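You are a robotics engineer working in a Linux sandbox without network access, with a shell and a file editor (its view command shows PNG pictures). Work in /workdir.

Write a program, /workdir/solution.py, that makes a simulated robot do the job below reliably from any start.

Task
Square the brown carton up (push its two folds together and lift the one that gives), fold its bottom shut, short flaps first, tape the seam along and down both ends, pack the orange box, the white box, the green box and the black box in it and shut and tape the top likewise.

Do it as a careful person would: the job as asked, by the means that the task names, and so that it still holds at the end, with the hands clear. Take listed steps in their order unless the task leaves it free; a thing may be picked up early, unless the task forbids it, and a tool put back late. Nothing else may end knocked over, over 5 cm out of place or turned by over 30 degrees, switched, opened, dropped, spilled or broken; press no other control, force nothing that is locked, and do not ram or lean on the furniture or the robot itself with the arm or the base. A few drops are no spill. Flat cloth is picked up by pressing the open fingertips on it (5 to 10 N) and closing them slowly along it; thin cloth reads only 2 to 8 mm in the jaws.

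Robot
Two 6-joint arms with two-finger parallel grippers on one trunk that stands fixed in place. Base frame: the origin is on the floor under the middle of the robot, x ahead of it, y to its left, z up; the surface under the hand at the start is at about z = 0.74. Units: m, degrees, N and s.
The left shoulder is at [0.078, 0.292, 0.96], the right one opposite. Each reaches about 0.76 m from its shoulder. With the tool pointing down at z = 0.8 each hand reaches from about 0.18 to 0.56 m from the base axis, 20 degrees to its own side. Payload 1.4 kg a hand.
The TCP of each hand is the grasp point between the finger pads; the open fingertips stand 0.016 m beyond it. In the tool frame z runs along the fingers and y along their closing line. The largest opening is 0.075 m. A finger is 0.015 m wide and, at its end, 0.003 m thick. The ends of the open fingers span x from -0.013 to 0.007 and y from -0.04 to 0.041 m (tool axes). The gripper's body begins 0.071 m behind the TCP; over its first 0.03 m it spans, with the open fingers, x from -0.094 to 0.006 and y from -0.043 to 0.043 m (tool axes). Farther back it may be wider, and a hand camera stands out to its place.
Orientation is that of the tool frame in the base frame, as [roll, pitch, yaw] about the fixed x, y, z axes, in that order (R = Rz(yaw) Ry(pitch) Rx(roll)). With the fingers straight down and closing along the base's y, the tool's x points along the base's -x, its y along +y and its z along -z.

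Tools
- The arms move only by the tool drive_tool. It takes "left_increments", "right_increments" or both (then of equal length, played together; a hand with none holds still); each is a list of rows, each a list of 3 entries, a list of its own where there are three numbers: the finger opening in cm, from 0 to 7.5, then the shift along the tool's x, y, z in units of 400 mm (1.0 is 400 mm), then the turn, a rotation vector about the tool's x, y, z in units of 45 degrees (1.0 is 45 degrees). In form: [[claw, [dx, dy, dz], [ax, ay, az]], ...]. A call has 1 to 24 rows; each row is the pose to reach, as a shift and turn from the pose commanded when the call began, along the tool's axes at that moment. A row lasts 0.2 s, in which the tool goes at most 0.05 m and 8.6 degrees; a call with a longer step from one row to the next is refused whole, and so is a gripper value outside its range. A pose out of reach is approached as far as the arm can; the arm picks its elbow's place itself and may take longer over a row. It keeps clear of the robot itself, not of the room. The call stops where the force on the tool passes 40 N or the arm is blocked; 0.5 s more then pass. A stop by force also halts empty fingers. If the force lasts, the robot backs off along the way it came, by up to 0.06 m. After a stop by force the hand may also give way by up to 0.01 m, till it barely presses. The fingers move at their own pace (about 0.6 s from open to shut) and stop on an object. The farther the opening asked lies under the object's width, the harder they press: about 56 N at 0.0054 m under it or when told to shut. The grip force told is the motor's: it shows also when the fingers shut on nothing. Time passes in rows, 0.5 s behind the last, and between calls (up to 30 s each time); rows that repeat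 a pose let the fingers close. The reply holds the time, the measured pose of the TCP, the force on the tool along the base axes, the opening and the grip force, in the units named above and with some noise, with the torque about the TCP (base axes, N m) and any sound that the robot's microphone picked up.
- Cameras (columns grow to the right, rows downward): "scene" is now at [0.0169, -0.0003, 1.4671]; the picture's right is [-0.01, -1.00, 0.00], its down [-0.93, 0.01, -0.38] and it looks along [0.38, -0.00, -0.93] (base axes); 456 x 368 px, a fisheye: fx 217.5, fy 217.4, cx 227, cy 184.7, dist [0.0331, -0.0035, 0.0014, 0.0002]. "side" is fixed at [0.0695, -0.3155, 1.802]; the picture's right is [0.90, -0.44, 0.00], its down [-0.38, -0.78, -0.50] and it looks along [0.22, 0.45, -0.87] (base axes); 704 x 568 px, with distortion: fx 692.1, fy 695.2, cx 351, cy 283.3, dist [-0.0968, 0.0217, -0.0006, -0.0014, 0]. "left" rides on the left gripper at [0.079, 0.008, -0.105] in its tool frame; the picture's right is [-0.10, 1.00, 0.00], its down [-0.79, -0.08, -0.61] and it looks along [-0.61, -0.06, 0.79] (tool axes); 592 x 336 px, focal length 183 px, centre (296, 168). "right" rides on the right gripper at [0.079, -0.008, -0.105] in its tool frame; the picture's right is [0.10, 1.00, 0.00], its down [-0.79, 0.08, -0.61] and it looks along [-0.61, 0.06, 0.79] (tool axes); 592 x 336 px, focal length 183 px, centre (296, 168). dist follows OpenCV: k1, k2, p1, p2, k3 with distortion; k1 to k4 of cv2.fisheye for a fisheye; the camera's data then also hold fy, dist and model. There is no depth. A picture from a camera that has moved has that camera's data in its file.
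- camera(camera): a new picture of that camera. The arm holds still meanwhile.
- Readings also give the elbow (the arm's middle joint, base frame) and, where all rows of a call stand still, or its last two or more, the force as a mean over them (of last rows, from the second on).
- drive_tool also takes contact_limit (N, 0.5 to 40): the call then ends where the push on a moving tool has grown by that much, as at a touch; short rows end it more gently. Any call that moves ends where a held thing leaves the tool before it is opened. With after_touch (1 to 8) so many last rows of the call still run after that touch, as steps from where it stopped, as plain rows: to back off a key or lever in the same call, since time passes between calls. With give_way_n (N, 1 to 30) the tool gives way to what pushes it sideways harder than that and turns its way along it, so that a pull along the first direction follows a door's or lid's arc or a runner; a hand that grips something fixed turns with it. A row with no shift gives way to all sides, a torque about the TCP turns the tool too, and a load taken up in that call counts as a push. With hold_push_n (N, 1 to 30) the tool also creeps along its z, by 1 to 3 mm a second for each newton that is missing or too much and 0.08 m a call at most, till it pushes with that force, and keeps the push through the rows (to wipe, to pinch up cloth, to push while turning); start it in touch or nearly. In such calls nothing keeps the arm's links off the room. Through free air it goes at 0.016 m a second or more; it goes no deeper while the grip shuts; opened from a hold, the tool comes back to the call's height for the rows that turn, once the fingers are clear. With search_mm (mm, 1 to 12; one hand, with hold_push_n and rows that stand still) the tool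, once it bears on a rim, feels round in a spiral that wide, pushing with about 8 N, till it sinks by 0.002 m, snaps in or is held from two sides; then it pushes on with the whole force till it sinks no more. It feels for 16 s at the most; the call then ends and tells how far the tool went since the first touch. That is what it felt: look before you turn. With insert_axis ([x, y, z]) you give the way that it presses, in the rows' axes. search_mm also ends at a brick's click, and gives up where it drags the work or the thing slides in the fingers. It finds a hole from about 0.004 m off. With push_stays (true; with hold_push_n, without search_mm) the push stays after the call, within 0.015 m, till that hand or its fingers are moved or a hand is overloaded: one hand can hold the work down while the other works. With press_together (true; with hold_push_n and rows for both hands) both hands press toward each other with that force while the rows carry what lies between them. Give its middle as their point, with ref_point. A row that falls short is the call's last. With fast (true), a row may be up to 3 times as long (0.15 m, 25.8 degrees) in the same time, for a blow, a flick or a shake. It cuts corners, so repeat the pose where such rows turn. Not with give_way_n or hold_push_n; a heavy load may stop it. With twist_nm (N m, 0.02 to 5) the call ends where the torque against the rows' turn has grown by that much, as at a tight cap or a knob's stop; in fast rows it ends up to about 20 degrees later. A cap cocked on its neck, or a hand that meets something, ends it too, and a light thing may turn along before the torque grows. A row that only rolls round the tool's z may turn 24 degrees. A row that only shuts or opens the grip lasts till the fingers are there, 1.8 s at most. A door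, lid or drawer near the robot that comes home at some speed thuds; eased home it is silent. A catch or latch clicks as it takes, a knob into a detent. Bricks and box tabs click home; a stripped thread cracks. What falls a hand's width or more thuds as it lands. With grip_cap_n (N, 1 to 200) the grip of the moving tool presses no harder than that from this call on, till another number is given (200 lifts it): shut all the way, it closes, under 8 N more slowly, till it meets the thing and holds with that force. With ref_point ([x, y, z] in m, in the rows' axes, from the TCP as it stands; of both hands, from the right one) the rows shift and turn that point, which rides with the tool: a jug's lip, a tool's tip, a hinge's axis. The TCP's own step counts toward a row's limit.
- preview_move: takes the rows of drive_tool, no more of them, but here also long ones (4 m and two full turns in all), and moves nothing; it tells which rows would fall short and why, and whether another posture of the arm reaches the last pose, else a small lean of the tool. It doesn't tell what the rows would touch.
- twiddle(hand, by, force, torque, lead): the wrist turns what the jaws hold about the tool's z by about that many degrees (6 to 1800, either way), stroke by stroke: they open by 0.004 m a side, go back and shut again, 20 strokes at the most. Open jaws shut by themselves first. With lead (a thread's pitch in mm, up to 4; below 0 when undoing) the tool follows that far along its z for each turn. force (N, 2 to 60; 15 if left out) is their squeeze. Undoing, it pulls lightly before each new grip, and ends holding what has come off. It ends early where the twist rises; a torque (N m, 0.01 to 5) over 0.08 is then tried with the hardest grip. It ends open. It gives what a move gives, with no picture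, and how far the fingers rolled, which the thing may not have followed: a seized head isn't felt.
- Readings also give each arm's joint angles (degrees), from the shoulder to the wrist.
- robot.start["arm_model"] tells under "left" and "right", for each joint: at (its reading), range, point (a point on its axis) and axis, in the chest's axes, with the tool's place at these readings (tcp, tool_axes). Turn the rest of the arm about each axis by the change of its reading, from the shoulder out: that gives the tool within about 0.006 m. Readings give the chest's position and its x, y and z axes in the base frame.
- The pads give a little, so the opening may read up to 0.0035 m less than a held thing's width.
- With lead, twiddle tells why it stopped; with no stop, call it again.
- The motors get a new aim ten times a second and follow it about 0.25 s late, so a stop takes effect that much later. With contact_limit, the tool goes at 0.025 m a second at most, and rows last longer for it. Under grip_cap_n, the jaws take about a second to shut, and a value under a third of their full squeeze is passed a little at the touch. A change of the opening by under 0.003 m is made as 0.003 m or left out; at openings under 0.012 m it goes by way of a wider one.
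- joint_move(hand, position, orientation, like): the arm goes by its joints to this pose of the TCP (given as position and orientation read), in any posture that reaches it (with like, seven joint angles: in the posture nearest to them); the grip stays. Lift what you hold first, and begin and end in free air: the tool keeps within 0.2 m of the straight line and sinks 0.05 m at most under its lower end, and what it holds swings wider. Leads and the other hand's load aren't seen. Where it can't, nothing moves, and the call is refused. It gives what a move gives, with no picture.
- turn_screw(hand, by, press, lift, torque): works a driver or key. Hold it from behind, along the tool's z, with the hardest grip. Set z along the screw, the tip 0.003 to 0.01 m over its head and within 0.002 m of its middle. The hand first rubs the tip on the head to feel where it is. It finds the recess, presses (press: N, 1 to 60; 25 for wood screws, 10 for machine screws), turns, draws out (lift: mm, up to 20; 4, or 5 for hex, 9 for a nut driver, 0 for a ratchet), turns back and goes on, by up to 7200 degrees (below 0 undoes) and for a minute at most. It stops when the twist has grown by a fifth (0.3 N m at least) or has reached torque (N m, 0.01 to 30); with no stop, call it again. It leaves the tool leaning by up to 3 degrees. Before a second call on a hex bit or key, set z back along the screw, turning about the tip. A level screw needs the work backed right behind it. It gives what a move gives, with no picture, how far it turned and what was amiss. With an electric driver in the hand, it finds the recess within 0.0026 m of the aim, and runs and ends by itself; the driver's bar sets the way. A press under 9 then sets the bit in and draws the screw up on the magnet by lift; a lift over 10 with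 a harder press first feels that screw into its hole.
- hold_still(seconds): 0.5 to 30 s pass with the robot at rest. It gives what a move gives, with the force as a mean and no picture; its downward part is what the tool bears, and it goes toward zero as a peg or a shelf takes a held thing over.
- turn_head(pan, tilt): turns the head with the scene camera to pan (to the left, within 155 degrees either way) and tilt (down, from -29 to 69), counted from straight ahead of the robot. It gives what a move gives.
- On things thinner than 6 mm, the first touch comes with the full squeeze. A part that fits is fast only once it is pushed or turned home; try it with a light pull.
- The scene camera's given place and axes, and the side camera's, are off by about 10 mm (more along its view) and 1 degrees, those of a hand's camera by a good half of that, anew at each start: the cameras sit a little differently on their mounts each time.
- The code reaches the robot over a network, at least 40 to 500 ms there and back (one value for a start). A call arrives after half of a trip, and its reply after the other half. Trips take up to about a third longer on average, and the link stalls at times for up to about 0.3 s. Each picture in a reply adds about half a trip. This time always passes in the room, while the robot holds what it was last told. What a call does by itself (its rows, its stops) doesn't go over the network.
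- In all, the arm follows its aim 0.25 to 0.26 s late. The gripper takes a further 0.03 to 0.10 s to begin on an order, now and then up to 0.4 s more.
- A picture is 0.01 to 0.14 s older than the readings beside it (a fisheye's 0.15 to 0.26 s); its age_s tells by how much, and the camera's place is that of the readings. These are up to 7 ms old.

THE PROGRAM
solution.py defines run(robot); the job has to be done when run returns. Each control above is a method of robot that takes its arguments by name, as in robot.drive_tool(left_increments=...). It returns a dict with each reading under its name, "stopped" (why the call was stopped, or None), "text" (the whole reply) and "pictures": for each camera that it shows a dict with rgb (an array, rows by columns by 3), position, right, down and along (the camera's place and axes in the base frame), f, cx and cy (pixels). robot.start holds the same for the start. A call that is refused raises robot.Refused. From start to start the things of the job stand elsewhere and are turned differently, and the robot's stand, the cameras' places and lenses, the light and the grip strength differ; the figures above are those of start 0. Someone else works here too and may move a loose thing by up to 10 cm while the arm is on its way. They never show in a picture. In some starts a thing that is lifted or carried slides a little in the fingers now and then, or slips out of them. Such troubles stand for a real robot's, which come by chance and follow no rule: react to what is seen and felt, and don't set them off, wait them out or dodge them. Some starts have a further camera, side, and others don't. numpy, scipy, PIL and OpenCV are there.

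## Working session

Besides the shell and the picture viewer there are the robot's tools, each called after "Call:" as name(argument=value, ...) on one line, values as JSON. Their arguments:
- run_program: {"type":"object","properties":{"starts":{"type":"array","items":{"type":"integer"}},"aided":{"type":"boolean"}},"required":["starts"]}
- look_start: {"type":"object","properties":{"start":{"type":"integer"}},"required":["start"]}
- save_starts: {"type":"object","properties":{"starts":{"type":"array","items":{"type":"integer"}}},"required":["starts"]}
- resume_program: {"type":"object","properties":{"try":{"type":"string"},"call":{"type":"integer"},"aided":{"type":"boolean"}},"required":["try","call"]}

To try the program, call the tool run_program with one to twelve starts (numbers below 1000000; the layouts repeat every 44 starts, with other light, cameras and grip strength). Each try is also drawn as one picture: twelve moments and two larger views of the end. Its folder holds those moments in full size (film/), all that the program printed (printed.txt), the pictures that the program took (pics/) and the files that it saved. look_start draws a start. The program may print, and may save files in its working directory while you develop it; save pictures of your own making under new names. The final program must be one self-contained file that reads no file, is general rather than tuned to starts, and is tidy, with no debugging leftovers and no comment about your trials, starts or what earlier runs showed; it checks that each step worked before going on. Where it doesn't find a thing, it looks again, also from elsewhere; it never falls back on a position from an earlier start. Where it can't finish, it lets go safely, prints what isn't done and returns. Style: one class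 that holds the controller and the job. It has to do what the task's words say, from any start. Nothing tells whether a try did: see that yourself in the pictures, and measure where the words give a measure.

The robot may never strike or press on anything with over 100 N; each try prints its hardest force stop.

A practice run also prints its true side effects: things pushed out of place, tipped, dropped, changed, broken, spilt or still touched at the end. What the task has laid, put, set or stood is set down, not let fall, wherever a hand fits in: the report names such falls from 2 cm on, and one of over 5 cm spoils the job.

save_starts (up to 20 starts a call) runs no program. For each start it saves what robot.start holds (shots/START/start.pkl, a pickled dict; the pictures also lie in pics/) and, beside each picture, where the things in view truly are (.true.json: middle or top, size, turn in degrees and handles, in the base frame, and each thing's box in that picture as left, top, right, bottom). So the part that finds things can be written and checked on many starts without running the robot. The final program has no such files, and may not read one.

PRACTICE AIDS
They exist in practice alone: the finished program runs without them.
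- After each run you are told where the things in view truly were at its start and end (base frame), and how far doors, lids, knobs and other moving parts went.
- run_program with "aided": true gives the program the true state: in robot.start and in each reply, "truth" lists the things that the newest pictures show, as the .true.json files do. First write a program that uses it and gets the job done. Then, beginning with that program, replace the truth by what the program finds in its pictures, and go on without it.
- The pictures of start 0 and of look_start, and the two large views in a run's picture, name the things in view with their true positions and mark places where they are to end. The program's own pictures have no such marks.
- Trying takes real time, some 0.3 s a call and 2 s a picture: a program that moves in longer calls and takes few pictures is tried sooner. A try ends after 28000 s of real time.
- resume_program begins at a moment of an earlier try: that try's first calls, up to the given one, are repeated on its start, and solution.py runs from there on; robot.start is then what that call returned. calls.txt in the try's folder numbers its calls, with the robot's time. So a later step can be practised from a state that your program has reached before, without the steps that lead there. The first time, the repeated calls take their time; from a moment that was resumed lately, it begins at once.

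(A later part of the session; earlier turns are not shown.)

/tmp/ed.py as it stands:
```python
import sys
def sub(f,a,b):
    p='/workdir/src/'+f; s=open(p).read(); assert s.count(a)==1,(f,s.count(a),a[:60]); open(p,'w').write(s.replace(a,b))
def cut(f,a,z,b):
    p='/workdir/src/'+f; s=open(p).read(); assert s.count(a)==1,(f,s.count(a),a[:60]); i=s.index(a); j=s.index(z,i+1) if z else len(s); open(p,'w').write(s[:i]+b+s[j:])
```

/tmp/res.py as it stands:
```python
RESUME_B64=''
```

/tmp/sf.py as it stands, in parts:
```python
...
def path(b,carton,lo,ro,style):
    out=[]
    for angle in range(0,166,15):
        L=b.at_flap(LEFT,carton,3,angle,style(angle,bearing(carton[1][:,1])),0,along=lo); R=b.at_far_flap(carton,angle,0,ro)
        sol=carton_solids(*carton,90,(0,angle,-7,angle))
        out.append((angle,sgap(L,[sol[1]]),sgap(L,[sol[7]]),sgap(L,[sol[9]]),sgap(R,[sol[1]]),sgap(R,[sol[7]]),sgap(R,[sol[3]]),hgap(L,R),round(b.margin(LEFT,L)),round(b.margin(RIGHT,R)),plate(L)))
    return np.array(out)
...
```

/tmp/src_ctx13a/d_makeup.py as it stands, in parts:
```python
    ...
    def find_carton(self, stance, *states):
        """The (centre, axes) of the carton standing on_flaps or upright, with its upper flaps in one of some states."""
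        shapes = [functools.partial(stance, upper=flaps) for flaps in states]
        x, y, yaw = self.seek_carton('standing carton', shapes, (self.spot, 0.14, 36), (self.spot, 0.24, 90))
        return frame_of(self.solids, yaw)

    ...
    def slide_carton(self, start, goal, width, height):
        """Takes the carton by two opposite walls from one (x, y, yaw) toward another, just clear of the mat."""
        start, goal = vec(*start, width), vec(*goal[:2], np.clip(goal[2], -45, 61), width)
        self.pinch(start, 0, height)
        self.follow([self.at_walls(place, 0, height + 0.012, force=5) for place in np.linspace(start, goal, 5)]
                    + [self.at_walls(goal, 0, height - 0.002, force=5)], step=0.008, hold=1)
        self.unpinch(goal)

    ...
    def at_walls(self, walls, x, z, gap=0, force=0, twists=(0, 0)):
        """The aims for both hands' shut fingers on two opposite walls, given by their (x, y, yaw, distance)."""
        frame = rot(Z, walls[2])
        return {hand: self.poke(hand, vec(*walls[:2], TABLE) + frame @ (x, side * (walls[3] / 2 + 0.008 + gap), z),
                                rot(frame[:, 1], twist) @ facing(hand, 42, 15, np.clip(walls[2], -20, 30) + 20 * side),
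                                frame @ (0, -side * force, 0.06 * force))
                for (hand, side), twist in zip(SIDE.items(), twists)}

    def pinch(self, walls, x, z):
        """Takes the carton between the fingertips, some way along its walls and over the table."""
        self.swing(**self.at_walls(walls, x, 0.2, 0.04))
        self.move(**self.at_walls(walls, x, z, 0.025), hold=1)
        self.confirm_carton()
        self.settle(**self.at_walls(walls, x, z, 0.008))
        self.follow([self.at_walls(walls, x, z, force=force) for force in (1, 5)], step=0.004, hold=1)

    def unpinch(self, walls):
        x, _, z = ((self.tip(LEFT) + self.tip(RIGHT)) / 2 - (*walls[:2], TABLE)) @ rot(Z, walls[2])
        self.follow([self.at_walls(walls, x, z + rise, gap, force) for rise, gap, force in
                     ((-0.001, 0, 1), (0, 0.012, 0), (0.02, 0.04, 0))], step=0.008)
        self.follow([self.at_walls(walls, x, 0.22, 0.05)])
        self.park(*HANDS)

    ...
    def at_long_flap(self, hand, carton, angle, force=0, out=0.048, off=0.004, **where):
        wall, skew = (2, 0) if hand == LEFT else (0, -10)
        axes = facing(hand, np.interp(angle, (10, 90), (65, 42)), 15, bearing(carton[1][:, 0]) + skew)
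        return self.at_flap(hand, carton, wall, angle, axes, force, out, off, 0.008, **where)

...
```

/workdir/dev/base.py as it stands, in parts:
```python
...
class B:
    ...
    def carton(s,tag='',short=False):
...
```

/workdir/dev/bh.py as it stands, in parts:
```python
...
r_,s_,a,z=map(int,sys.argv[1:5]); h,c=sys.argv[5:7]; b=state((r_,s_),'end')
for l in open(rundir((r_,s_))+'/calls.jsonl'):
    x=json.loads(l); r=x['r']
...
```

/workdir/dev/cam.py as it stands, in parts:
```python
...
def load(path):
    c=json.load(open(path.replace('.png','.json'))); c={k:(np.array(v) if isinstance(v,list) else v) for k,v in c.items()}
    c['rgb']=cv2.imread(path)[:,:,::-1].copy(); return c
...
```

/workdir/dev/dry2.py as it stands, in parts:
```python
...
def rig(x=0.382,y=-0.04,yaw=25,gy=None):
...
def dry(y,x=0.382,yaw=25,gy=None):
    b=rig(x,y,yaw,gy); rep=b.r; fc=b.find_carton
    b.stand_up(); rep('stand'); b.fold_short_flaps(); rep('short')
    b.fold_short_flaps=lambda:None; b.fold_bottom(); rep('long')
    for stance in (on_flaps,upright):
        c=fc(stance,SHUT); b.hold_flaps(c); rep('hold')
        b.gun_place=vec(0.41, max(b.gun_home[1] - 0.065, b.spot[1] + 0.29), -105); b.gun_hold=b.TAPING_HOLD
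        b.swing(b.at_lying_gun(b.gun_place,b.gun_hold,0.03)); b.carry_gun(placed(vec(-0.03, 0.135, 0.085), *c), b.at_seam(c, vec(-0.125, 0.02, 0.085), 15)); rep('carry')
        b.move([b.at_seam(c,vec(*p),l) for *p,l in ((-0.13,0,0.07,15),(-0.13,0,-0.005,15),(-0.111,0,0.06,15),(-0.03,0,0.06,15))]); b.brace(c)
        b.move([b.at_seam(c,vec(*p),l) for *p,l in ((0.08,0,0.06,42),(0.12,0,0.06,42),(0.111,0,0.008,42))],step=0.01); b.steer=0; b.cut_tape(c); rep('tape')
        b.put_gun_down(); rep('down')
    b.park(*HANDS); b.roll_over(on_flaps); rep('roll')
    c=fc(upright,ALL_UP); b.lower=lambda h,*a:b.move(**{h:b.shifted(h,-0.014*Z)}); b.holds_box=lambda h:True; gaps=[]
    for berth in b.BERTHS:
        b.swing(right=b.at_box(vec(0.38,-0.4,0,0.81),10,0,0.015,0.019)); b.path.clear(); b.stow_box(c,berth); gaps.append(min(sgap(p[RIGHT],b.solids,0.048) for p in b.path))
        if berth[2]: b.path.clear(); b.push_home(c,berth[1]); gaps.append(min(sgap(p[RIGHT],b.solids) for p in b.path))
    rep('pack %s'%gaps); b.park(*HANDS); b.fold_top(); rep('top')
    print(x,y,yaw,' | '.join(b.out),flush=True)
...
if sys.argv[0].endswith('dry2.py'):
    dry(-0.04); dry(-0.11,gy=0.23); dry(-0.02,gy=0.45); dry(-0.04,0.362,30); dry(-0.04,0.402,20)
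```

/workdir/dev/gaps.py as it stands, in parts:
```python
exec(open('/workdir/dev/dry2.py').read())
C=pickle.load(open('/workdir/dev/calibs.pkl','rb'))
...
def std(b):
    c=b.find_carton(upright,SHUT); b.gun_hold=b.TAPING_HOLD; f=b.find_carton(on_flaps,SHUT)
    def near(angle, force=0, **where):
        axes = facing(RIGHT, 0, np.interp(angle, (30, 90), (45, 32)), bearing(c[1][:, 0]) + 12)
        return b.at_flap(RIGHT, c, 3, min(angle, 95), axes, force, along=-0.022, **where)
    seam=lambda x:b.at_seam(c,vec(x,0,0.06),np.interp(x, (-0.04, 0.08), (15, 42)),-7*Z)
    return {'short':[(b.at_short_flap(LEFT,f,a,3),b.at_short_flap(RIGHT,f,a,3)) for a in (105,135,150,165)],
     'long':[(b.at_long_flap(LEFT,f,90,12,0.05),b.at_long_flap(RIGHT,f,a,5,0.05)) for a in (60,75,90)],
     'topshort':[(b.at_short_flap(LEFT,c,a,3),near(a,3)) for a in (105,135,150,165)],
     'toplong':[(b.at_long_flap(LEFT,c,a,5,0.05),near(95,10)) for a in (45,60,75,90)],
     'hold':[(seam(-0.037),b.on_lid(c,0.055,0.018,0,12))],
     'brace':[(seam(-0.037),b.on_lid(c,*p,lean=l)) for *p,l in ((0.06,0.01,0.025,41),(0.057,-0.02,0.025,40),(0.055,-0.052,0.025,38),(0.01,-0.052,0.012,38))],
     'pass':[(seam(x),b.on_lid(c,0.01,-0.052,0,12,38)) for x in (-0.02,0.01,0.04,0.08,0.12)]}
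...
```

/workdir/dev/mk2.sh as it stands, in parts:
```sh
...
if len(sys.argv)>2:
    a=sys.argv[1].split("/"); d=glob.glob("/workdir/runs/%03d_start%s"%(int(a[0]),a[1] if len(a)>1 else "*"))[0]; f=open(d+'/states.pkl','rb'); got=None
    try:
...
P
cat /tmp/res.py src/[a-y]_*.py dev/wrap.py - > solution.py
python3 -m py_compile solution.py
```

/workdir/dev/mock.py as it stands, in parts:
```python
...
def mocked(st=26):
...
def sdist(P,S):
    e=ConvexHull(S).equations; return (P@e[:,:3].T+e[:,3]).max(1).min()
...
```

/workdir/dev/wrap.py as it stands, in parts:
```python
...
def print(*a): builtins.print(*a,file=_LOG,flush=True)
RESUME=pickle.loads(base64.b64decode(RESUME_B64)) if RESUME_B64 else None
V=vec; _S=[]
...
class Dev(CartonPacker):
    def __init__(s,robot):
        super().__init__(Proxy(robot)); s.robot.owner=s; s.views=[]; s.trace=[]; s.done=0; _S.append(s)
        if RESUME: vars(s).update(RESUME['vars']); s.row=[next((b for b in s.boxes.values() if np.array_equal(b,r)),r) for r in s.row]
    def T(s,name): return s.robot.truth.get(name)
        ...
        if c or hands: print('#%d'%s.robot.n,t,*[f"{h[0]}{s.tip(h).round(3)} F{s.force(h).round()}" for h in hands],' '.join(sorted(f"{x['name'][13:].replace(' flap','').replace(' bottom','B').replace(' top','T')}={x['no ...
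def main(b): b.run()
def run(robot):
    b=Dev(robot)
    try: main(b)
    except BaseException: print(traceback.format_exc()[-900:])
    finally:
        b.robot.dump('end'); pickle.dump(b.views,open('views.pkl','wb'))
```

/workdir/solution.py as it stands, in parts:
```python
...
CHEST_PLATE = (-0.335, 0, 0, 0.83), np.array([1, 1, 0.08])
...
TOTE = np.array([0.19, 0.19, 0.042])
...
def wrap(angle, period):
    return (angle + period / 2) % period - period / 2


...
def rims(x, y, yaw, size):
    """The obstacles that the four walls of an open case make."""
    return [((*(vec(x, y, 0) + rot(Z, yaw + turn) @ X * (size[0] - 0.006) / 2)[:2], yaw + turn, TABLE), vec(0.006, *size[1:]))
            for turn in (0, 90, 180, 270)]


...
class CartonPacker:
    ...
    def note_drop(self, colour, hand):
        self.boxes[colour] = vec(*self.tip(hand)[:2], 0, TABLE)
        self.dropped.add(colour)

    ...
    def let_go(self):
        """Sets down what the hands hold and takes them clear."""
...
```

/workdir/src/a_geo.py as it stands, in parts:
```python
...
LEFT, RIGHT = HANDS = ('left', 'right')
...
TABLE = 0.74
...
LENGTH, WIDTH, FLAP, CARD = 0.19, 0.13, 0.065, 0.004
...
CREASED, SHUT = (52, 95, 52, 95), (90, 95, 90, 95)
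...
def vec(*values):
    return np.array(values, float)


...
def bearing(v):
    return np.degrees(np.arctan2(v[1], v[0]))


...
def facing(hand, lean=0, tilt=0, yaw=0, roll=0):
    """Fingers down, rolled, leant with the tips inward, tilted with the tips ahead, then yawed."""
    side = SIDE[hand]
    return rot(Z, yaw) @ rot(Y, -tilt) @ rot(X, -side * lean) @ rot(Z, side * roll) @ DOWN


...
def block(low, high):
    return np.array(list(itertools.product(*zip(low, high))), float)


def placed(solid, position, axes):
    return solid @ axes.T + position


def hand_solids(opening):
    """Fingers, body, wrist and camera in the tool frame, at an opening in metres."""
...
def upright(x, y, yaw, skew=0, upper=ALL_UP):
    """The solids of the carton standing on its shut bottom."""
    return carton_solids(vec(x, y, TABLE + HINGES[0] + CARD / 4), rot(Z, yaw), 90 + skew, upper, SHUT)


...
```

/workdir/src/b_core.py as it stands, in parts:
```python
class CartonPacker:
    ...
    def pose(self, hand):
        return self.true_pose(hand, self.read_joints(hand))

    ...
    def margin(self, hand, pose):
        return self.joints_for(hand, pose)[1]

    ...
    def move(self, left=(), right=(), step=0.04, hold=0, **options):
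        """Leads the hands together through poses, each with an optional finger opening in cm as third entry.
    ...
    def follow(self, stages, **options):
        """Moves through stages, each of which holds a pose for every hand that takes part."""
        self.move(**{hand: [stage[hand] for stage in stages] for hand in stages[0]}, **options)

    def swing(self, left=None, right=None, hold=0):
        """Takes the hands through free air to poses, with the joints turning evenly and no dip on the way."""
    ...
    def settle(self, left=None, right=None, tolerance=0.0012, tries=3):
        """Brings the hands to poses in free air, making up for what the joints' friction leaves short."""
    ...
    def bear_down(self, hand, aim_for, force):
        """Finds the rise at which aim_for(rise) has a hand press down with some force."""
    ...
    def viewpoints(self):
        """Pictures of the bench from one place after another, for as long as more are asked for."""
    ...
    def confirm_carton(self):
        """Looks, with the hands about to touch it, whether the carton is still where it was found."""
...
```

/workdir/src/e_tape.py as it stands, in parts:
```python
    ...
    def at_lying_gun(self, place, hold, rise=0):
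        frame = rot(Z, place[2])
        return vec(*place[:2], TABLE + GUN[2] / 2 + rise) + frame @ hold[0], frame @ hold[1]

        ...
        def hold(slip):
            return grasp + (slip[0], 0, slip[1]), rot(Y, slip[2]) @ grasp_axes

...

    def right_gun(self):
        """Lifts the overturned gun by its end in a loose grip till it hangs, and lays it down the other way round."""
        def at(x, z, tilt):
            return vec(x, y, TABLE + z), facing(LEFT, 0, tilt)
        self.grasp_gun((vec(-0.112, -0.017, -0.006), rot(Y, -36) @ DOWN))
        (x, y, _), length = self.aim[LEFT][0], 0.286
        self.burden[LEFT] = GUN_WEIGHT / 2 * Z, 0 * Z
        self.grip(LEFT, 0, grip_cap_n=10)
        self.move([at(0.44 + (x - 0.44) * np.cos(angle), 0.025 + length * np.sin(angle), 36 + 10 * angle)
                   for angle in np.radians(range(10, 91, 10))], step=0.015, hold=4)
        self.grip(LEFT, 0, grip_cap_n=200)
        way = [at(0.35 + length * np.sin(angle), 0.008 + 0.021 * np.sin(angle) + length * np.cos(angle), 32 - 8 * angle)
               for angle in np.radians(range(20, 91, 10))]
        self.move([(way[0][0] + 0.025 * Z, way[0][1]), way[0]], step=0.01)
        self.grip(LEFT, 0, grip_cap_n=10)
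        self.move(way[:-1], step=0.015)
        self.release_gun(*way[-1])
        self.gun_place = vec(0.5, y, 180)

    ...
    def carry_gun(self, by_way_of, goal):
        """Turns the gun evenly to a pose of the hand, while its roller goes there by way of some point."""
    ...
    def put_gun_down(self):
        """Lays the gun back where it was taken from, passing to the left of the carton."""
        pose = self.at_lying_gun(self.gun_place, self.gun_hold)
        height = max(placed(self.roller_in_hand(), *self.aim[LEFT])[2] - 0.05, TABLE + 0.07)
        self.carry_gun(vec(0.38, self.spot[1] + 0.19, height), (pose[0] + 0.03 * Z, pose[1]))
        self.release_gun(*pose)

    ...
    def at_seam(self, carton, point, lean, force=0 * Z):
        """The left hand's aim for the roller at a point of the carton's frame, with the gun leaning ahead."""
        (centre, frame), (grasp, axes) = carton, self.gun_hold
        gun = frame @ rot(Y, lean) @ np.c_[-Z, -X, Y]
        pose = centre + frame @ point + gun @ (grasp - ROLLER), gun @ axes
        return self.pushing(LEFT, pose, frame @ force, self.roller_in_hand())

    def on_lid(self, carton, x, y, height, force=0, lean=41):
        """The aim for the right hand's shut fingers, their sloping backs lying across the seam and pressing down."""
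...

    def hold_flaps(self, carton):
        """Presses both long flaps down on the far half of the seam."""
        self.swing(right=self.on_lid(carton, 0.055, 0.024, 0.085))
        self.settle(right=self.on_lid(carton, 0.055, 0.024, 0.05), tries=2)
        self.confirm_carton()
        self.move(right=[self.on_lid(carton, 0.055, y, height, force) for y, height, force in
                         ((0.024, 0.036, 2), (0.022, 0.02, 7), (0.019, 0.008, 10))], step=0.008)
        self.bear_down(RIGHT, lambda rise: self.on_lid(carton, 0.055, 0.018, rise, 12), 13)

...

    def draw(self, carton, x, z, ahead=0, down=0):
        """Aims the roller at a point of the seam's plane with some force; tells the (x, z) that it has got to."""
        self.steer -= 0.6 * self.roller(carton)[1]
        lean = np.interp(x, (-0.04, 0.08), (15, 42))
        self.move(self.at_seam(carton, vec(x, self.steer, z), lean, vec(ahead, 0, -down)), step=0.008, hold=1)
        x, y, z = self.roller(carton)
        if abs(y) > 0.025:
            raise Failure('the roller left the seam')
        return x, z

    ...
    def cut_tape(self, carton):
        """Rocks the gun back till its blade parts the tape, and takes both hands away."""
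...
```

```bash
cd /workdir && python3 - <<'P'
exec(open('/workdir/dev/ed.py').read())
cut('e_tape.py','        self.swing(right=self.on_lid(carton, 0.055, 0.024, 0.085))','    def draw(','''        lid = functools.partial(self.on_lid, carton, 0.062)
        self.swing(right=lid(0.024, 0.085))
        self.settle(right=lid(0.024, 0.05), tries=2)
        self.confirm_carton()
        self.move(right=[lid(0.024, 0.036, 2), lid(0.022, 0.02, 7), lid(0.019, 0.008, 10)], step=0.008)
        self.bear_down(RIGHT, lambda rise: lid(0.018, rise, 12), 13)

    def brace(self, carton):
        """Takes the right hand off the seam and presses on the carton beside it."""
        lid = functools.partial(self.on_lid, carton, 0.01, -0.052, lean=38)
        self.move(right=[self.on_lid(carton, *place) for place in (
            (0.062, 0.018, 0), (0.066, 0.01, 0.025, 0, 46), (0.05, -0.052, 0.025, 0, 46))], step=0.015)
        self.settle(right=lid(0.012), tries=2)
        self.move(right=lid(0), step=0.006)
        self.bear_down(RIGHT, lambda rise: lid(rise, 12), 12)

''')
sub('d_makeup.py','''        wall, skew = (2, 0) if hand == LEFT else (0, -10)
        axes = facing(hand, np.interp(angle, (10, 90), (65, 42)), 15, bearing(carton[1][:, 0]) + skew)''','''        wall, tilt, skew = (2, np.interp(angle, (10, 60), (15, 6)), 0) if hand == LEFT else (0, 15, -10)
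        axes = facing(hand, np.interp(angle, (10, 90), (65, 42)), tilt, bearing(carton[1][:, 0]) + skew)''')
P
sed -i 's/0.055,0.018,0,12/0.062,0.018,0,12/; s/((0.06,0.01,0.025,41),(0.057,-0.02,0.025,40),(0.055,-0.052,0.025,38),/((0.062,0.018,0,41),(0.066,0.01,0.025,46),(0.05,-0.052,0.025,46),/' dev/gaps.py; python3 dev/gaps.py; sed -i 's/(-0.03,0,0.06,15))\]); b.brace/(-0.04,0,0.06,15))]); b.brace/; s/dry(-0.04); dry(-0.11,gy=0.23); dry(-0.02,gy=0.45); /dry(-0.04); dry(-0.11,gy=0.23); /' dev/dry2.py; python3 dev/dry2.py
```

```text
short 59 [34, 45, 47, 48, 51, 51, 53, 54, 57, 57, 63, 63]
long 53 [43, 44, 46, 46, 47, 47, 48, 49, 51, 53, 57, 59]
topshort 35 [14, 27, 28, 29, 33, 34, 35, 36, 37, 37, 38, 39]
toplong 24 [12, 13, 14, 18, 19, 19, 20, 21, 21, 24, 25, 26]
hold 26 [21, 21, 24, 28, 28, 29, 29, 30, 34, 39, 40, 52]
brace 20 [10, 10, 15, 15, 15, 16, 16, 18, 29, 30, 31, 33]
pass 37 [28, 28, 30, 31, 31, 34, 34, 35, 39, 40, 43, 45]
0.382 -0.04 25 stand 99/18 g99 p14 | short 6/14 g50 p31 | long 18/8 g26 p109 | hold 99/10 g99 p110 | carry 19/99 g52 p95 | tape 28/6 g28 p55 | down 18/99 g99 p102 | hold 99/18 g99 p109 | carry 19/99 g52 p77 | tape 24/18 g28 p25 | down 18/99 g99 p102 | roll 18/18 g69 p-7 | pack [5, 3, 6, 8, 3, 10] 99/3 g99 p113 | top 7/7 g24 p-9
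0.382 -0.11 25 stand 99/17 g99 p14 | short 14/18 g44 p30 | long 18/2 g26 p108 | hold 99/5 g99 p110 | carry 19/99 g57 p100 | tape 38/4 g28 p55 | down 18/99 g99 p95 | hold 99/18 g99 p108 | carry 19/99 g51 p77 | tape 27/10 g28 p25 | down 18/99 g99 p95 | roll 12/12 g67 p-7 | pack [5, 3, 6, 8, 3, 10] 99/3 g99 p113 | top 14/6 g22 p-9
0.362 -0.04 30 stand 99/18 g99 p4 | short 6/18 g50 p30 | long 18/6 g27 p41 | hold 99/8 g99 p110 | carry 19/99 g51 p95 | tape 34/5 g28 p51 | down 18/99 g99 p102 | hold 99/18 g99 p108 | carry 19/99 g51 p77 | tape 24/15 g28 p2 | down 18/99 g99 p102 | roll 9/18 g68 p-20 | pack [5, 3, 6, 8, 3, 10] 99/3 g99 p113 | top 7/7 g24 p-13
0.402 -0.04 20 stand 99/18 g99 p23 | short 10/9 g43 p51 | long 18/7 g26 p109 | hold 99/12 g99 p111 | carry 19/99 g62 p95 | tape 22/10 g28 p61 | down 18/99 g99 p102 | hold 99/18 g99 p110 | carry 19/99 g54 p81 | tape 22/18 g28 p50 | down 18/99 g99 p102 | roll 18/18 g69 p42 | pack [5, 3, 6, 8, 3, 10] 99/0 g99 p113 | top 12/10 g24 p-4
```

```bash
cd /workdir && cat > /tmp/t2.py <<'EOF'
exec(open('/workdir/dev/dry2.py').read())
def gp(pose,hold):
    G=pose[1]@hold[1].T; p=pose[0]-G@hold[0]
    return np.concatenate([placed(np.array([a+(bb-a)*s for a,bb in itertools.combinations(S,2) for s in np.linspace(0,1,5)]),p,G) for S in (block((-0.152,-0.03,-0.015),(-0.02,-0.005,0.015)),block((-0.02,-0.045,-0.029),(0.09,0.062,0.029)),block((0.09,-0.0625,-0.029),(0.1535,0.0,0.029)))])
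for y,gy in ((-0.04,0.34),(-0.11,0.23),(-0.04,0.43),(-0.06,0.30)):
  for stance in (on_flaps,upright):
    b=rig(y=y,gy=gy); c=b.find_carton(stance,SHUT); b.hold_flaps(c)
    b.gun_place=vec(0.41, max(b.gun_home[1] - 0.065, b.spot[1] + 0.29), -105); b.gun_hold=b.TAPING_HOLD
    b.swing(b.at_lying_gun(b.gun_place,b.gun_hold,0.03)); b.path.clear(); b.carry_gun(placed(vec(-0.03, 0.135, 0.085), *c), b.at_seam(c, vec(-0.125, 0.02, 0.085), 15))
    def chk(t):
        P=[gp(p[LEFT],b.gun_hold) for p in b.path]
        print(y,gy,stance.__name__,t,'carton',round(1000*min(sdist(q,s) for q in P for s in b.solids)),'table',round(1000*min(q[:,2].min()-TABLE for q in P)),'rhand',round(1000*min(sdist(q,placed(s,*p[RIGHT])) for q,p in zip(P,b.path) for s in hand_solids(0))),'plate',round(1000*min(sdist(q,block((0,-0.4,0.83),(0.165,0.4,0.9))) for q in P)),'ymax %.3f'%max(q[q[:,2]<TABLE+0.06][:,1].max(initial=0) for q in P),'gy+0.155=%.3f'%(gy+0.155)); b.path.clear()
    chk('carry')
    b.swing(b.at_seam(c,vec(0.111,0,0.008),42)); b.steer=0; b.heard='snap'; b.cut_tape(c); b.path.clear(); b.release_gun=lambda *a:None; b.put_gun_down(); chk('down')
# right_gun
for gy in (0.23,0.33,0.43):
    b=rig(gy=gy); b.gun_place=vec(0.46,gy,0); b.solids=upright(*b.spot)
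    def gg(hold): b.swing(b.at_lying_gun(b.gun_place,hold)); b.gun_hold=hold
    b.grasp_gun=gg; b.right_gun(); b.r('right_gun',False); print(gy,b.out)
# slides
b=rig(); b.solids=upright(*b.spot)
for start,w,h in (((0.289,-0.04,0),LENGTH,0.07),((0.5,0,10),LENGTH,0.07),((0.39,-0.04,40),LENGTH,0.07),((0.38,-0.04,-45),WIDTH,0.136),((0.38,-0.04,53),WIDTH,0.136),((0.3,-0.12,25),WIDTH,0.072),((0.48,0.06,25),WIDTH,0.072),((0.48,-0.13,25),WIDTH,0.136),((0.38,-0.04,-37),LENGTH,0.136)):
    b.out=[]; b.slide_carton(start,b.spot-(0,0,90*(w==LENGTH and h>0.1)) if h>0.07 else (0.39,-0.04,0),w,h); b.r('slide'); print(start,w,b.out)
b.out=[]; b.robot.turn_head=lambda **k:None; list(b.viewpoints()); b.r('view'); print(b.out)
EOF
python3 /tmp/t2.py
```

```text
-0.04 0.34 on_flaps carry carton 10 table 41 rhand 18 plate 38 ymax 0.294 gy+0.155=0.495
-0.04 0.34 on_flaps down carton 23 table 30 rhand 387 plate 145 ymax 0.430 gy+0.155=0.495
-0.04 0.34 upright carry carton 10 table 35 rhand 21 plate 37 ymax 0.413 gy+0.155=0.495
-0.04 0.34 upright down carton 24 table 30 rhand 388 plate 145 ymax 0.430 gy+0.155=0.495
-0.11 0.23 on_flaps carry carton 7 table 41 rhand 19 plate 38 ymax 0.201 gy+0.155=0.385
-0.11 0.23 on_flaps down carton 23 table 30 rhand 348 plate 145 ymax 0.335 gy+0.155=0.385
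-0.11 0.23 upright carry carton 10 table 35 rhand 18 plate 37 ymax 0.320 gy+0.155=0.385
-0.11 0.23 upright down carton 24 table 30 rhand 356 plate 145 ymax 0.335 gy+0.155=0.385
-0.04 0.43 on_flaps carry carton 10 table 37 rhand 23 plate 38 ymax 0.504 gy+0.155=0.585
-0.04 0.43 on_flaps down carton 23 table 30 rhand 387 plate 145 ymax 0.520 gy+0.155=0.585
-0.04 0.43 upright carry carton 10 table 35 rhand 22 plate 37 ymax 0.496 gy+0.155=0.585
-0.04 0.43 upright down carton 24 table 30 rhand 388 plate 145 ymax 0.520 gy+0.155=0.585
-0.06 0.3 on_flaps carry carton 7 table 41 rhand 19 plate 38 ymax 0.256 gy+0.155=0.455
-0.06 0.3 on_flaps down carton 23 table 30 rhand 379 plate 145 ymax 0.390 gy+0.155=0.455
-0.06 0.3 upright carry carton 10 table 35 rhand 19 plate 37 ymax 0.375 gy+0.155=0.455
-0.06 0.3 upright down carton 24 table 30 rhand 379 plate 145 ymax 0.390 gy+0.155=0.455
0.23 ['right_gun 0/99 g p48']
0.33 ['right_gun 0/99 g p39']
0.43 ['right_gun 0/99 g p46']
(0.289, -0.04, 0) 0.19 ['slide 15/13 g123 p-20']
(0.5, 0, 10) 0.19 ['slide 18/18 g122 p91']
(0.39, -0.04, 40) 0.19 ['slide 17/18 g106 p-13']
(0.38, -0.04, -45) 0.13 ['slide 18/18 g70 p9']
(0.38, -0.04, 53) 0.13 ['slide 18/18 g70 p9']
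(0.3, -0.12, 25) 0.13 ['slide 18/18 g68 p-20']
(0.48, 0.06, 25) 0.13 ['slide 18/18 g69 p9']
(0.48, -0.13, 25) 0.13 ['slide 18/7 g68 p33']
(0.38, -0.04, -37) 0.19 ['slide 18/16 g111 p9']
['view 18/18 g99 p109']
```

```bash
cd /workdir && python3 - <<'P'
exec(open('/workdir/dev/ed.py').read())
cut('d_makeup.py','        self.pinch(start, 0, height)','        self.unpinch(goal)','''        along = np.clip(0.35 - start[0] + width / 2 * abs(np.sin(np.radians(start[2]))), 0, 0.03)
        self.pinch(start, along, height)
        self.follow([self.at_walls(place, along, height + 0.012, force=5) for place in np.linspace(start, goal, 5)]
                    + [self.at_walls(goal, along, height - 0.002, force=5)], step=0.008, hold=1)
''')
P
python3 - <<'P'
s=open('/tmp/t2.py').read(); i=s.index('for y,gy in'); j=s.index('# right_gun')
s=s[:i]+s[j:]
s=s.replace("b.right_gun(); b.r(","b.right_gun(); print([(x[0],x[2]) for x in b.low if x[0]<8]); b.r(")
exec(s)
P
```

```text
[(np.float64(0.0), array([ 9., 79., 14., 66., 93.,  8.])), (np.float64(0.0), array([ 9., 83., 14., 64., 93.,  8.])), (np.float64(0.0), array([ 9., 83., 14., 64., 93.,  8.])), (np.float64(0.0), array([ 9., 83., 14., 64., 93.,  8.])), (np.float64(0.0), array([ 9., 85., 14., 62., 93.,  8.])), (np.float64(0.0), array([ 9., 85., 14., 63., 93.,  8.])), (np.float64(0.0), array([ 9., 85., 14., 63., 93.,  8.])), (np.float64(0.0), array([ 9., 73., 14., 74., 93.,  9.])), (np.float64(0.4), array([-65., -10., 105.,  70.,  90.,  -0.]))]
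0.23 ['right_gun 0/99 g p48']
[(np.float64(0.0), array([-1., 79., 14., 66., 90., -1.])), (np.float64(0.0), array([-1., 83., 14., 64., 90., -1.])), (np.float64(0.0), array([-1., 83., 14., 64., 90., -1.])), (np.float64(0.0), array([-1., 83., 14., 64., 90., -1.])), (np.float64(0.0), array([-1., 85., 14., 62., 90., -1.])), (np.float64(0.0), array([-1., 84., 14., 62., 90., -1.])), (np.float64(0.0), array([-1., 84., 14., 62., 90., -1.])), (np.float64(-0.0), array([-1., 73., 14., 74., 90., -1.])), (np.float64(0.4), array([-65., -10., 105.,  70.,  90.,  -0.]))]
0.33 ['right_gun 0/99 g p39']
[(np.float64(0.0), array([-12.,  79.,  14.,  66.,  86., -11.])), (np.float64(0.0), array([-11.,  83.,  14.,  64.,  86., -11.])), (np.float64(0.0), array([-11.,  83.,  14.,  64.,  86., -11.])), (np.float64(0.0), array([-11.,  83.,  14.,  64.,  86., -11.])), (np.float64(0.0), array([-11.,  85.,  14.,  62.,  86., -11.])), (np.float64(0.0), array([-11.,  85.,  14.,  63.,  86., -11.])), (np.float64(0.0), array([-11.,  85.,  14.,  63.,  86., -11.])), (np.float64(0.0), array([-12.,  73.,  14.,  74.,  86., -11.])), (np.float64(0.4), array([-65., -10., 105.,  70.,  90.,  -0.]))]
0.43 ['right_gun 0/99 g p46']
(0.289, -0.04, 0) 0.19 ['slide 18/18 g123 p7']
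(0.5, 0, 10) 0.19 ['slide 18/18 g122 p91']
(0.39, -0.04, 40) 0.19 ['slide 18/18 g106 p-1']
(0.38, -0.04, -45) 0.13 ['slide 18/18 g69 p15']
(0.38, -0.04, 53) 0.13 ['slide 18/18 g69 p14']
(0.3, -0.12, 25) 0.13 ['slide 18/18 g69 p-20']
(0.48, 0.06, 25) 0.13 ['slide 18/18 g69 p9']
(0.48, -0.13, 25) 0.13 ['slide 18/7 g68 p33']
(0.38, -0.04, -37) 0.19 ['slide 18/18 g111 p18']
['view 18/18 g99 p109']
```

```bash
cd /workdir && cat > /tmp/t1.py <<'EOF'
exec(open('/workdir/dev/mock.py').read())
b=mocked(26)
for x in (0.58,0.6,0.615,0.636):
    print(x,[[round(b.margin(LEFT,(vec(x,y,TABLE+z),facing(LEFT,0,t))),1) for t in (20,24,28)] for y,z in ((0.33,0.029),(0.43,0.029),(0.43,0.075))])
EOF
python3 /tmp/t1.py
```

```text
0.58 [[np.float64(25.7), np.float64(34.2), np.float64(42.6)], [np.float64(17.6), np.float64(25.9), np.float64(34.0)], [np.float64(14.2), np.float64(22.4), np.float64(30.7)]]
0.6 [[np.float64(15.8), np.float64(24.3), np.float64(32.7)], [np.float64(8.0), np.float64(16.3), np.float64(24.4)], [np.float64(4.7), np.float64(13.0), np.float64(21.2)]]
0.615 [[np.float64(8.4), np.float64(16.8), np.float64(25.2)], [np.float64(0.8), np.float64(9.0), np.float64(17.2)], [np.float64(-2.5), np.float64(5.8), np.float64(14.1)]]
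0.636 [[np.float64(-2.1), np.float64(6.4), np.float64(14.8)], [np.float64(-9.4), np.float64(-1.1), np.float64(7.1)], [np.float64(-12.5), np.float64(-4.2), np.float64(4.1)]]
```

```bash
cd /workdir && python3 - <<'P'
exec(open('/workdir/dev/ed.py').read())
sub('e_tape.py',"way = [at(0.35 + length * np.sin(angle), 0.008 + 0.021 * np.sin(angle) + length * np.cos(angle), 32 - 8 * angle)","way = [at(0.325 + length * np.sin(angle), 0.008 + 0.021 * np.sin(angle) + length * np.cos(angle), 32 - 4.5 * angle)")
sub('e_tape.py',"self.gun_place = vec(0.5, y, 180)","self.gun_place = vec(0.48, y, 180)")
w=open('dev/wrap.py').read()
w=w.replace("RESUME=pickle.loads(base64.b64decode(RESUME_B64)) if RESUME_B64 else None","RESUME=None")
w=w.replace("def main(b): b.run()\ndef run(robot):\n","def main(b):\n    if RESUME and RESUME['step'] in (None,'fail'): b.let_go()\n    b.run()\ndef run(robot):\n    global RESUME\n    for t,x in RESUMES:\n        if abs(robot.start.get('clock',-9)-t)<0.011: RESUME=pickle.loads(base64.b64decode(x))\n")
open('dev/wrap.py','w').write(w)
open('dev/mk2.sh','w').write('''#!/bin/bash
# usage: mk2.sh [run/start call|mark]... < body (defines main(b))
cd /workdir
python3 - "$@" > /tmp/res.py <<'P'
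import sys,pickle,base64,glob,json
R=[]
for r,c in zip(sys.argv[1::2],sys.argv[2::2]):
    a=r.split("/"); d=glob.glob("/workdir/runs/%03d_start%s"%(int(a[0]),a[1] if len(a)>1 else "*"))[0]; f=open(d+'/states.pkl','rb'); got=None
    try:
        while True:
            x=pickle.load(f)
            if str(x['n'])==c or x['step']==c: got=x
    except EOFError: pass
    t=[x['r'].get('clock') for x in map(json.loads,open(d+'/calls.jsonl')) if x['n']==got['n']][0]
    R.append((t,base64.b64encode(pickle.dumps(got)).decode())); print('resume',d.split('/')[-1],'call',got['n'],t,file=sys.stderr)
print('RESUMES=%r'%R)
P
cat /tmp/res.py src/[a-y]_*.py dev/wrap.py - > solution.py
python3 -m py_compile solution.py
''')
P
grep -A3 -E "^#(533|534)" runs/074_start4/log.txt | cut -c1-200 | head -8; dev/mk2.sh 74/4 533 74/37 197 74/2 467 <<'EOF'
def main(b):
    global LAST
    if RESUME:
        if RESUME['n']==467: b.note_drop('white',RIGHT); b.far_end=0.65; b.fixtures=[CHEST_PLATE]+[r for f in b.fixtures for r in rims(*f[0][:3],TOTE)]; LAST='black'
        if RESUME['n']==197: LAST='stood'
        if RESUME['n']==533: b.gun_hold=b.TAPING_HOLD; b.claw[LEFT]=0
        b.let_go()
    b.run()
EOF
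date
```

```text
  File "<stdin>", line 8
    open('dev/mk2.sh','w').write('''#!/bin/bash
                                 ^
SyntaxError: unterminated triple-quoted string literal (detected at line 23)
bash: unexpected EOF while looking for matching `''
```

```bash
cd /workdir && python3 - <<'P'
exec(open('/workdir/dev/ed.py').read())
sub('e_tape.py',"way = [at(0.35 + length * np.sin(angle), 0.008 + 0.021 * np.sin(angle) + length * np.cos(angle), 32 - 8 * angle)","way = [at(0.325 + length * np.sin(angle), 0.008 + 0.021 * np.sin(angle) + length * np.cos(angle), 32 - 4.5 * angle)")
sub('e_tape.py',"self.gun_place = vec(0.5, y, 180)","self.gun_place = vec(0.48, y, 180)")
w=open('dev/wrap.py').read()
w=w.replace("RESUME=pickle.loads(base64.b64decode(RESUME_B64)) if RESUME_B64 else None","RESUME=None")
w=w.replace("def main(b): b.run()\ndef run(robot):\n","def main(b): b.run()\ndef run(robot):\n    global RESUME\n    for t,x in RESUMES:\n        if abs(robot.start.get('clock',-9)-t)<0.3: RESUME=pickle.loads(base64.b64decode(x))\n    assert RESUME or robot.start.get('clock',9)<1, robot.start.get('clock')\n")
open('dev/wrap.py','w').write(w)
P
cat > dev/mk2.sh <<'EOF'
#!/bin/bash
# usage: mk2.sh [run/start call|mark]... < body (defines main(b))
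cd /workdir
python3 - "$@" > /tmp/res.py <<'P'
import sys,pickle,base64,glob,json
R=[]
for r,c in zip(sys.argv[1::2],sys.argv[2::2]):
    a=r.split("/"); d=glob.glob("/workdir/runs/%03d_start%s"%(int(a[0]),a[1] if len(a)>1 else "*"))[0]; f=open(d+'/states.pkl','rb'); got=None
    try:
        while True:
            x=pickle.load(f)
            if str(x['n'])==c or x['step']==c: got=x
    except EOFError: pass
    t=[x['r'].get('clock') for x in map(json.loads,open(d+'/calls.jsonl')) if x['n']==got['n']][0]
    R.append((t,base64.b64encode(pickle.dumps(got)).decode())); print('resume',d.split('/')[-1],'call',got['n'],t,file=sys.stderr)
print('RESUMES=%r'%R)
P
cat /tmp/res.py src/[a-y]_*.py dev/wrap.py - > solution.py
python3 -m py_compile solution.py
EOF
grep -A3 -E "^#(533|534)" runs/074_start4/log.txt | cut -c1-200 | head -8; dev/mk2.sh 74/4 533 74/37 197 74/2 467 <<'EOF'
def main(b):
    global LAST
    if RESUME:
        if RESUME['n']==467: b.note_drop('white',RIGHT); b.far_end=0.65; b.fixtures=[CHEST_PLATE]+[r for f in b.fixtures for r in rims(*f[0][:3],TOTE)]; LAST='black'
        if RESUME['n']==197: LAST='stood'
        if RESUME['n']==533: b.gun_hold=b.TAPING_HOLD; b.claw[LEFT]=0; b.gun_shape=gun_lying
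        b.let_go()
    b.run()
EOF
```

```text
#533 STOPPED stopped in row 5 (left hand): the held thing left the tool; the commanded pose is now the measured one
#533 heard thud
#533 FAILED tape1 | stopped in row 5 (left hand): the held thing left the tool; the commanded pose is now the  | play<play<swing<tape_seam
#533  l[0.474 0.344 0.998] F[-0. -0.  0.] r[ 0.439 -0.002  0.899] F[-1. -2.  3.] backB=90 frontB=91 frontT=4 leftB=97 right wall=87 rightB=96 [0.373, 0.025, 0.851] -152.0 90
!! joint limit left -17.2 [ 17.  45.  14. 105.  80.  -4.] swing<viewpoints<seek
!! joint limit right -11.6 [ 18.  39.  26. 100.  83.  -3.] swing<viewpoints<seek
#552 right hand out of reach,  row 14 (row 14: joint 4 at its end (1 is at the shoulder); short by 0.012 m and 2.0 degrees)
resume 074_start4 call 533 1069.8
resume 074_start37 call 197 367.0
resume 074_start2 call 467 844.4
```

Call:
resume_program(try="074_start37", call=197, aided=true)

```text
start 37: the program crashed; ended at 390 s after 19 calls; force stops 0; side effects: none; picture: runs/076_start37/film.png
truly, at the start (base frame, m): brown carton middle [0.385, -0.056, 0.742], turned -92.0 degrees; orange box middle [0.578, -0.168, 0.757], turned 67.0 degrees; brown carton inside top [0.345, -0.055, 0.808], turned -92.0 degrees; white box middle [0.7, -0.255, 0.757], turned 118.0 degrees; green box middle [0.665, 0.08, 0.757], turned -89.0 degrees; black box middle [0.588, -0.019, 0.757], turned -104.0 degrees; clamp disc middle [0.35, 0.545, 0.747], turned -90.0 degrees; roll hub middle [0.34, 0.405, 0.756], turned -90.0 degrees; white guide roller middle [0.455, 0.385, 0.762], turned -90.0 degrees; black guide roller middle [0.52, 0.385, 0.762], turned -90.0 degrees; guard film roll middle [0.34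, 0.685, 0.755], turned -90.0 degrees; brake washer middle [0.455, 0.705, 0.744], turned -90.0 degrees; red end cap middle [0.59, 0.385, 0.747], turned 90.0 degrees; red tape gun middle [0.458, 0.231, 0.769], turned 1.0 degrees; large thumb nut middle [0.525, 0.705, 0.747], turned 90.0 degrees; red end cap middle [0.59, 0.705, 0.747], turned 90.0 degrees
truly, at the end (base frame, m): brown carton middle [0.377, -0.082, 0.851], turned -110.0 degrees; orange box middle [0.407, -0.398, 0.757], turned 1.0 degrees; brown carton inside top [0.44, -0.105, 0.891], turned -110.0 degrees; white box middle [0.402, -0.475, 0.757], turned 180.0 degrees; green box middle [0.406, -0.637, 0.757], turned 0.0 degrees; black box middle [0.408, -0.557, 0.757], turned 179.0 degrees; clamp disc middle [0.35, 0.545, 0.747], turned -90.0 degrees; roll hub middle [0.34, 0.405, 0.756], turned -90.0 degrees; guard film roll middle [0.34, 0.685, 0.755], turned -90.0 degrees; brown carton right bottom flap middle [0.401, -0.208, 0.926], turned to -1.0 degrees (shut 90.0, open 0.0); white guide roller middle [0.455, 0.385, 0.762], turned -90.0 degrees; brake washer middle [0.455, 0.705, 0.744], turned -90.0 degrees
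truly, parts that move: brown carton right bottom flap turns from 90 (shut) to 0 (open) degrees: -0 at the start, -1 to -0 on the way, -1 at the end; brown carton back bottom flap turns from 90 (shut) to 0 (open) degrees: 0 at the start, -19.4 to 3.3 on the way, -4.6 at the end; brown carton left wall turns from 90 (shut) to 0 (open) degrees: 2 at the start, 2 to 135 on the way, 83.7 at the end; brown carton left top flap turns from 90 (shut) to 0 (open) degrees: 0 at the start, 0 to 3.6 on the way, 1.2 at the end; brown carton left bottom flap turns from 90 (shut) to 0 (open) degrees: 0 at the start, 0 to 0 on the way, -0 at the end; brown carton front top flap turns from 90 (shut) to 0 (open) degrees: 0 at the start, 0 to 9.6 on the way, 0.9 at the end; brown carton front bottom flap turns from 90 (shut) to 0 (open) degrees: 0 at the start, 0 to 0.1 on the way, 0.1 at the end; brown carton back wall turns from 90 (shut) to 0 (open) degrees: 178 at the start, 45 to 178 on the way, 96.3 at the end
Traceback (most recent call last):
  File "solution.py", line 1954, in run
    b.robot.dump('end'); pickle.dump(b.views,open('views.pkl','wb'))
    ~~~~~~~~~~~~^^^^^^^
  File "solution.py", line 1867, in dump
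    pickle.dump({'n':p.n,'step':step,'vars':{k:v for k,v in vars(p.owner).items() if k not in('robot','reading','views')}},p.f); p.f.flush()
    ~~~~~~~~~~~^^^^^^^^^^^^^^^^^^^^^^^^^^^^^^^^^^^^^^^^^^^^^^^^^^^^^^^^^^^^^^^^^^^^^^^^^^^^^^^^^^^^^^^^^^^^^^^^^^^^^^^^^^^^^^^^
_pickle.PicklingError: Can't pickle <function on_flaps at 0x7ff4880b4040>: import of module '<run_path>' failed
```

Call:
resume_program(try="074_start2", call=467, aided=true)

```text
start 2: the program crashed; ended at 867 s after 15 calls; force stops 0; side effects: none; picture: runs/077_start2/film.png
truly, at the start (base frame, m): orange box middle [0.466, -0.05, 0.757], turned 125.0 degrees; brown carton inside top [0.274, 0.194, 0.808], turned -83.0 degrees; white box middle [0.593, 0.025, 0.757], turned -21.0 degrees; green box middle [0.513, 0.125, 0.757], turned -16.0 degrees; black box middle [0.572, 0.213, 0.757], turned -100.0 degrees; brown carton left wall middle [0.31, 0.229, 0.748], turned to 2.0 degrees (shut 90.0, open 0.0); brown carton left top flap middle [0.384, 0.238, 0.748], turned to 0.0 degrees (shut 90.0, open 0.0); brown carton left bottom flap middle [0.235, 0.22, 0.748], turned to 0.0 degrees (shut 90.0, open 0.0); brown carton front top flap middle [0.392, 0.209, 0.742], turned to 0.0 degrees (shut 90.0, open 0.0); brown carton front bottom flap middle [0.235, 0.189, 0.742], turned to 0.0 degrees (shut 90.0, open 0.0); brown carton back wall middle [0.329, 0.07, 0.75], turned to 178.0 degrees (shut 90.0, open 0.0); brown carton back top flap middle [0.408, 0.08, 0.75], turned to 0.0 degrees (shut 90.0, open 0.0); brown carton back bottom flap middle [0.251, 0.06, 0.75], turned to 0.0 degrees (shut 90.0, open 0.0); red tape gun middle [0.391, 0.434, 0.769], turned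 12.0 degrees; brown carton right wall middle [0.333, 0.04, 0.744], turned to 2.0 degrees (shut 90.0, open 0.0); brown carton right top flap middle [0.408, 0.049, 0.744], turned to -0.0 degrees (shut 90.0, open 0.0)
truly, at the end (base frame, m): brown carton middle [0.356, 0.053, 0.787], turned 32.0 degrees; orange box middle [0.341, -0.04, 0.768], turned -57.0 degrees; brown carton inside top [0.392, -0.005, 0.752], turned 32.0 degrees; white box middle [0.452, -0.069, 0.764], turned -148.0 degrees; green box middle [0.371, -0.544, 0.757], turned -1.0 degrees; black box middle [0.372, -0.464, 0.757], turned -1.0 degrees; brown carton front top flap middle [0.353, 0.057, 0.866], turned to 1.2 degrees (shut 90.0, open 0.0); brown carton back top flap middle [0.42, -0.053, 0.874], turned to 7.3 degrees (shut 90.0, open 0.0); brown carton back wall middle [0.425, -0.061, 0.796], turned to 89.7 degrees (shut 90.0, open 0.0); brown carton left top flap middle [0.306, -0.05, 0.866], turned to 0.9 degrees (shut 90.0, open 0.0); brown carton right top flap middle [0.47, 0.051, 0.866], turned to 0.1 degrees (shut 90.0, open 0.0); brown carton left wall middle [0.308, -0.054, 0.792], turned to 90.3 degrees (shut 90.0, open 0.0); brown carton back bottom flap middle [0.409, -0.035, 0.746], turned to 86.2 degrees (shut 90.0, open 0.0); brown carton right wall middle [0.473, 0.047, 0.792], turned to 90.3 degrees (shut 90.0, open 0.0); brown carton front bottom flap middle [0.375, 0.023, 0.742], turned to 86.7 degrees (shut 90.0, open 0.0); brown carton left bottom flap middle [0.337, -0.039, 0.749], turned to 89.4 degrees (shut 90.0, open 0.0)
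truly, parts that move: brown carton left wall turns from 90 (shut) to 0 (open) degrees: 2 at the start, 2 to 135 on the way, 90.3 at the end; brown carton left top flap turns from 90 (shut) to 0 (open) degrees: 0 at the start, 0 to 5.6 on the way, 0.9 at the end; brown carton left bottom flap turns from 90 (shut) to 0 (open) degrees: 0 at the start, 0 to 166 on the way, 89.4 at the end; brown carton front top flap turns from 90 (shut) to 0 (open) degrees: 0 at the start, -0.1 to 4.9 on the way, 1.2 at the end; brown carton front bottom flap turns from 90 (shut) to 0 (open) degrees: 0 at the start, 0 to 91 on the way, 86.7 at the end; brown carton back wall turns from 90 (shut) to 0 (open) degrees: 178 at the start, 45 to 178 on the way, 89.7 at the end; brown carton back top flap turns from 90 (shut) to 0 (open) degrees: 0 at the start, -0.8 to 18.4 on the way, 7.3 at the end; brown carton back bottom flap turns from 90 (shut) to 0 (open) degrees: 0 at the start, -29.1 to 90.8 on the way, 86.2 at the end
Traceback (most recent call last):
  File "solution.py", line 1954, in run
    b.robot.dump('end'); pickle.dump(b.views,open('views.pkl','wb'))
    ~~~~~~~~~~~~^^^^^^^
  File "solution.py", line 1867, in dump
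    pickle.dump({'n':p.n,'step':step,'vars':{k:v for k,v in vars(p.owner).items() if k not in('robot','reading','views')}},p.f); p.f.flush()
    ~~~~~~~~~~~^^^^^^^^^^^^^^^^^^^^^^^^^^^^^^^^^^^^^^^^^^^^^^^^^^^^^^^^^^^^^^^^^^^^^^^^^^^^^^^^^^^^^^^^^^^^^^^^^^^^^^^^^^^^^^^^
_pickle.PicklingError: Can't pickle <function upright at 0x7fdb899fc0e0>: import of module '<run_path>' failed
```

```bash
cd /workdir; ls runs | tail -3; for d in $(ls -d runs/* | tail -2); do echo $d; cut -c1-220 $d/log.txt; done
```

```text
076_start37
077_start2
900_start26
runs/077_start2
   carton [ 0.39  -0.003 30.861  2.309] 0.77 {'upper': (0, 0, 0, 0)}
#482 FAILED white | Can't pickle <function upright at 0x7fdb899fc0e0>: import of module '<run_path>' failed | dump<play<swing<pinch<slide_carton<place_carton<pack_box
#482  l[0.331 0.096 0.937] F[ 0. -0.  0.] r[ 0.445 -0.104  0.938] F[-3. -1. -1.] backB=86 backT=7 frontB=87 leftB=89 right wall=90 [0.356, 0.053, 0.787] 32.0 86
       ~~~~~~~~~~~~^^^^^^
  File "solution.py", line 1811, in attempt
    return step()
  File "solution.py", line 1890, in g
    s.flush(); print('#%d FAILED'%s.robot.n,name,'|',str(e)[:90],'|','<'.join(x.name for x in traceback.extract_tb(e.__traceback__)[:0:-1])); s.show(); s.robot.dump('fail'); raise
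                                                                                                                                                        ~~~~~~~~~~~~^^^^^^^^
  File "solution.py", line 1867, in dump
    pickle.dump({'n':p.n,'step':step,'vars':{k:v for k,v in vars(p.owner).items() if k not in('robot','reading','views')}},p.f); p.f.flush()
    ~~~~~~~~~~~^^^^^^^^^^^^^^^^^^^^^^^^^^^^^^^^^^^^^^^^^^^^^^^^^^^^^^^^^^^^^^^^^^^^^^^^^^^^^^^^^^^^^^^^^^^^^^^^^^^^^^^^^^^^^^^^
_pickle.PicklingError: Can't pickle <function upright at 0x7fdb899fc0e0>: import of module '<run_path>' failed

runs/900_start26cut: runs/900_start26/log.txt: No such file or directory
```

```bash
cd /workdir && python3 - <<'P'
w=open('dev/wrap.py').read()
w=w.replace("{k:v for k,v in vars(p.owner).items() if k not in('robot','reading','views')}","{k:(v.__name__ if callable(v) else v) for k,v in vars(p.owner).items() if k not in('robot','reading','views','shape')}")
w=w.replace("if RESUME: vars(s).update(RESUME['vars']);","if RESUME: vars(s).update({k:globals()[v] if k in('taped','gun_shape') and v else v for k,v in RESUME['vars'].items()});")
open('dev/wrap.py','w').write(w)
P
cat > /tmp/body1.py <<'EOF'
def main(b):
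    global LAST
    if RESUME:
        if RESUME['n']==467: b.note_drop('white',RIGHT); b.far_end=0.65; b.fixtures=[CHEST_PLATE]+[r for f in b.fixtures for r in rims(*f[0][:3],TOTE)]; LAST='black'
        if RESUME['n']==197: LAST='stood'
        if RESUME['n']==533: b.gun_hold=b.TAPING_HOLD; b.claw[LEFT]=0; b.gun_shape=gun_lying
        b.let_go()
    b.run()
EOF
dev/mk2.sh 74/4 533 74/37 197 74/2 467 < /tmp/body1.py; cut -c1-200 runs/076_start37/log.txt | head; mv runs/900_start26 dev/ 
```

```text
   carton [  0.471  -0.139 -29.663  -0.649] 0.39 {'fold': 90}
   carton [ 0.426 -0.102 36.622  5.246] 0.00 
   carton [ 0.492 -0.135 61.906  0.535] 0.45 {'fold': 90}
   carton [ 0.437 -0.12  68.714 -9.332] 0.86 
n.py", line 1962, in main
    b.run()
    ~~~~~^^
  File "solution.py", line 1836, in run
    if failure := self.attempt(step):
                  ~~~~~~~~~~~~^^^^^^resume 074_start4 call 533 1069.8
resume 074_start37 call 197 367.0
resume 074_start2 call 467 844.4
```

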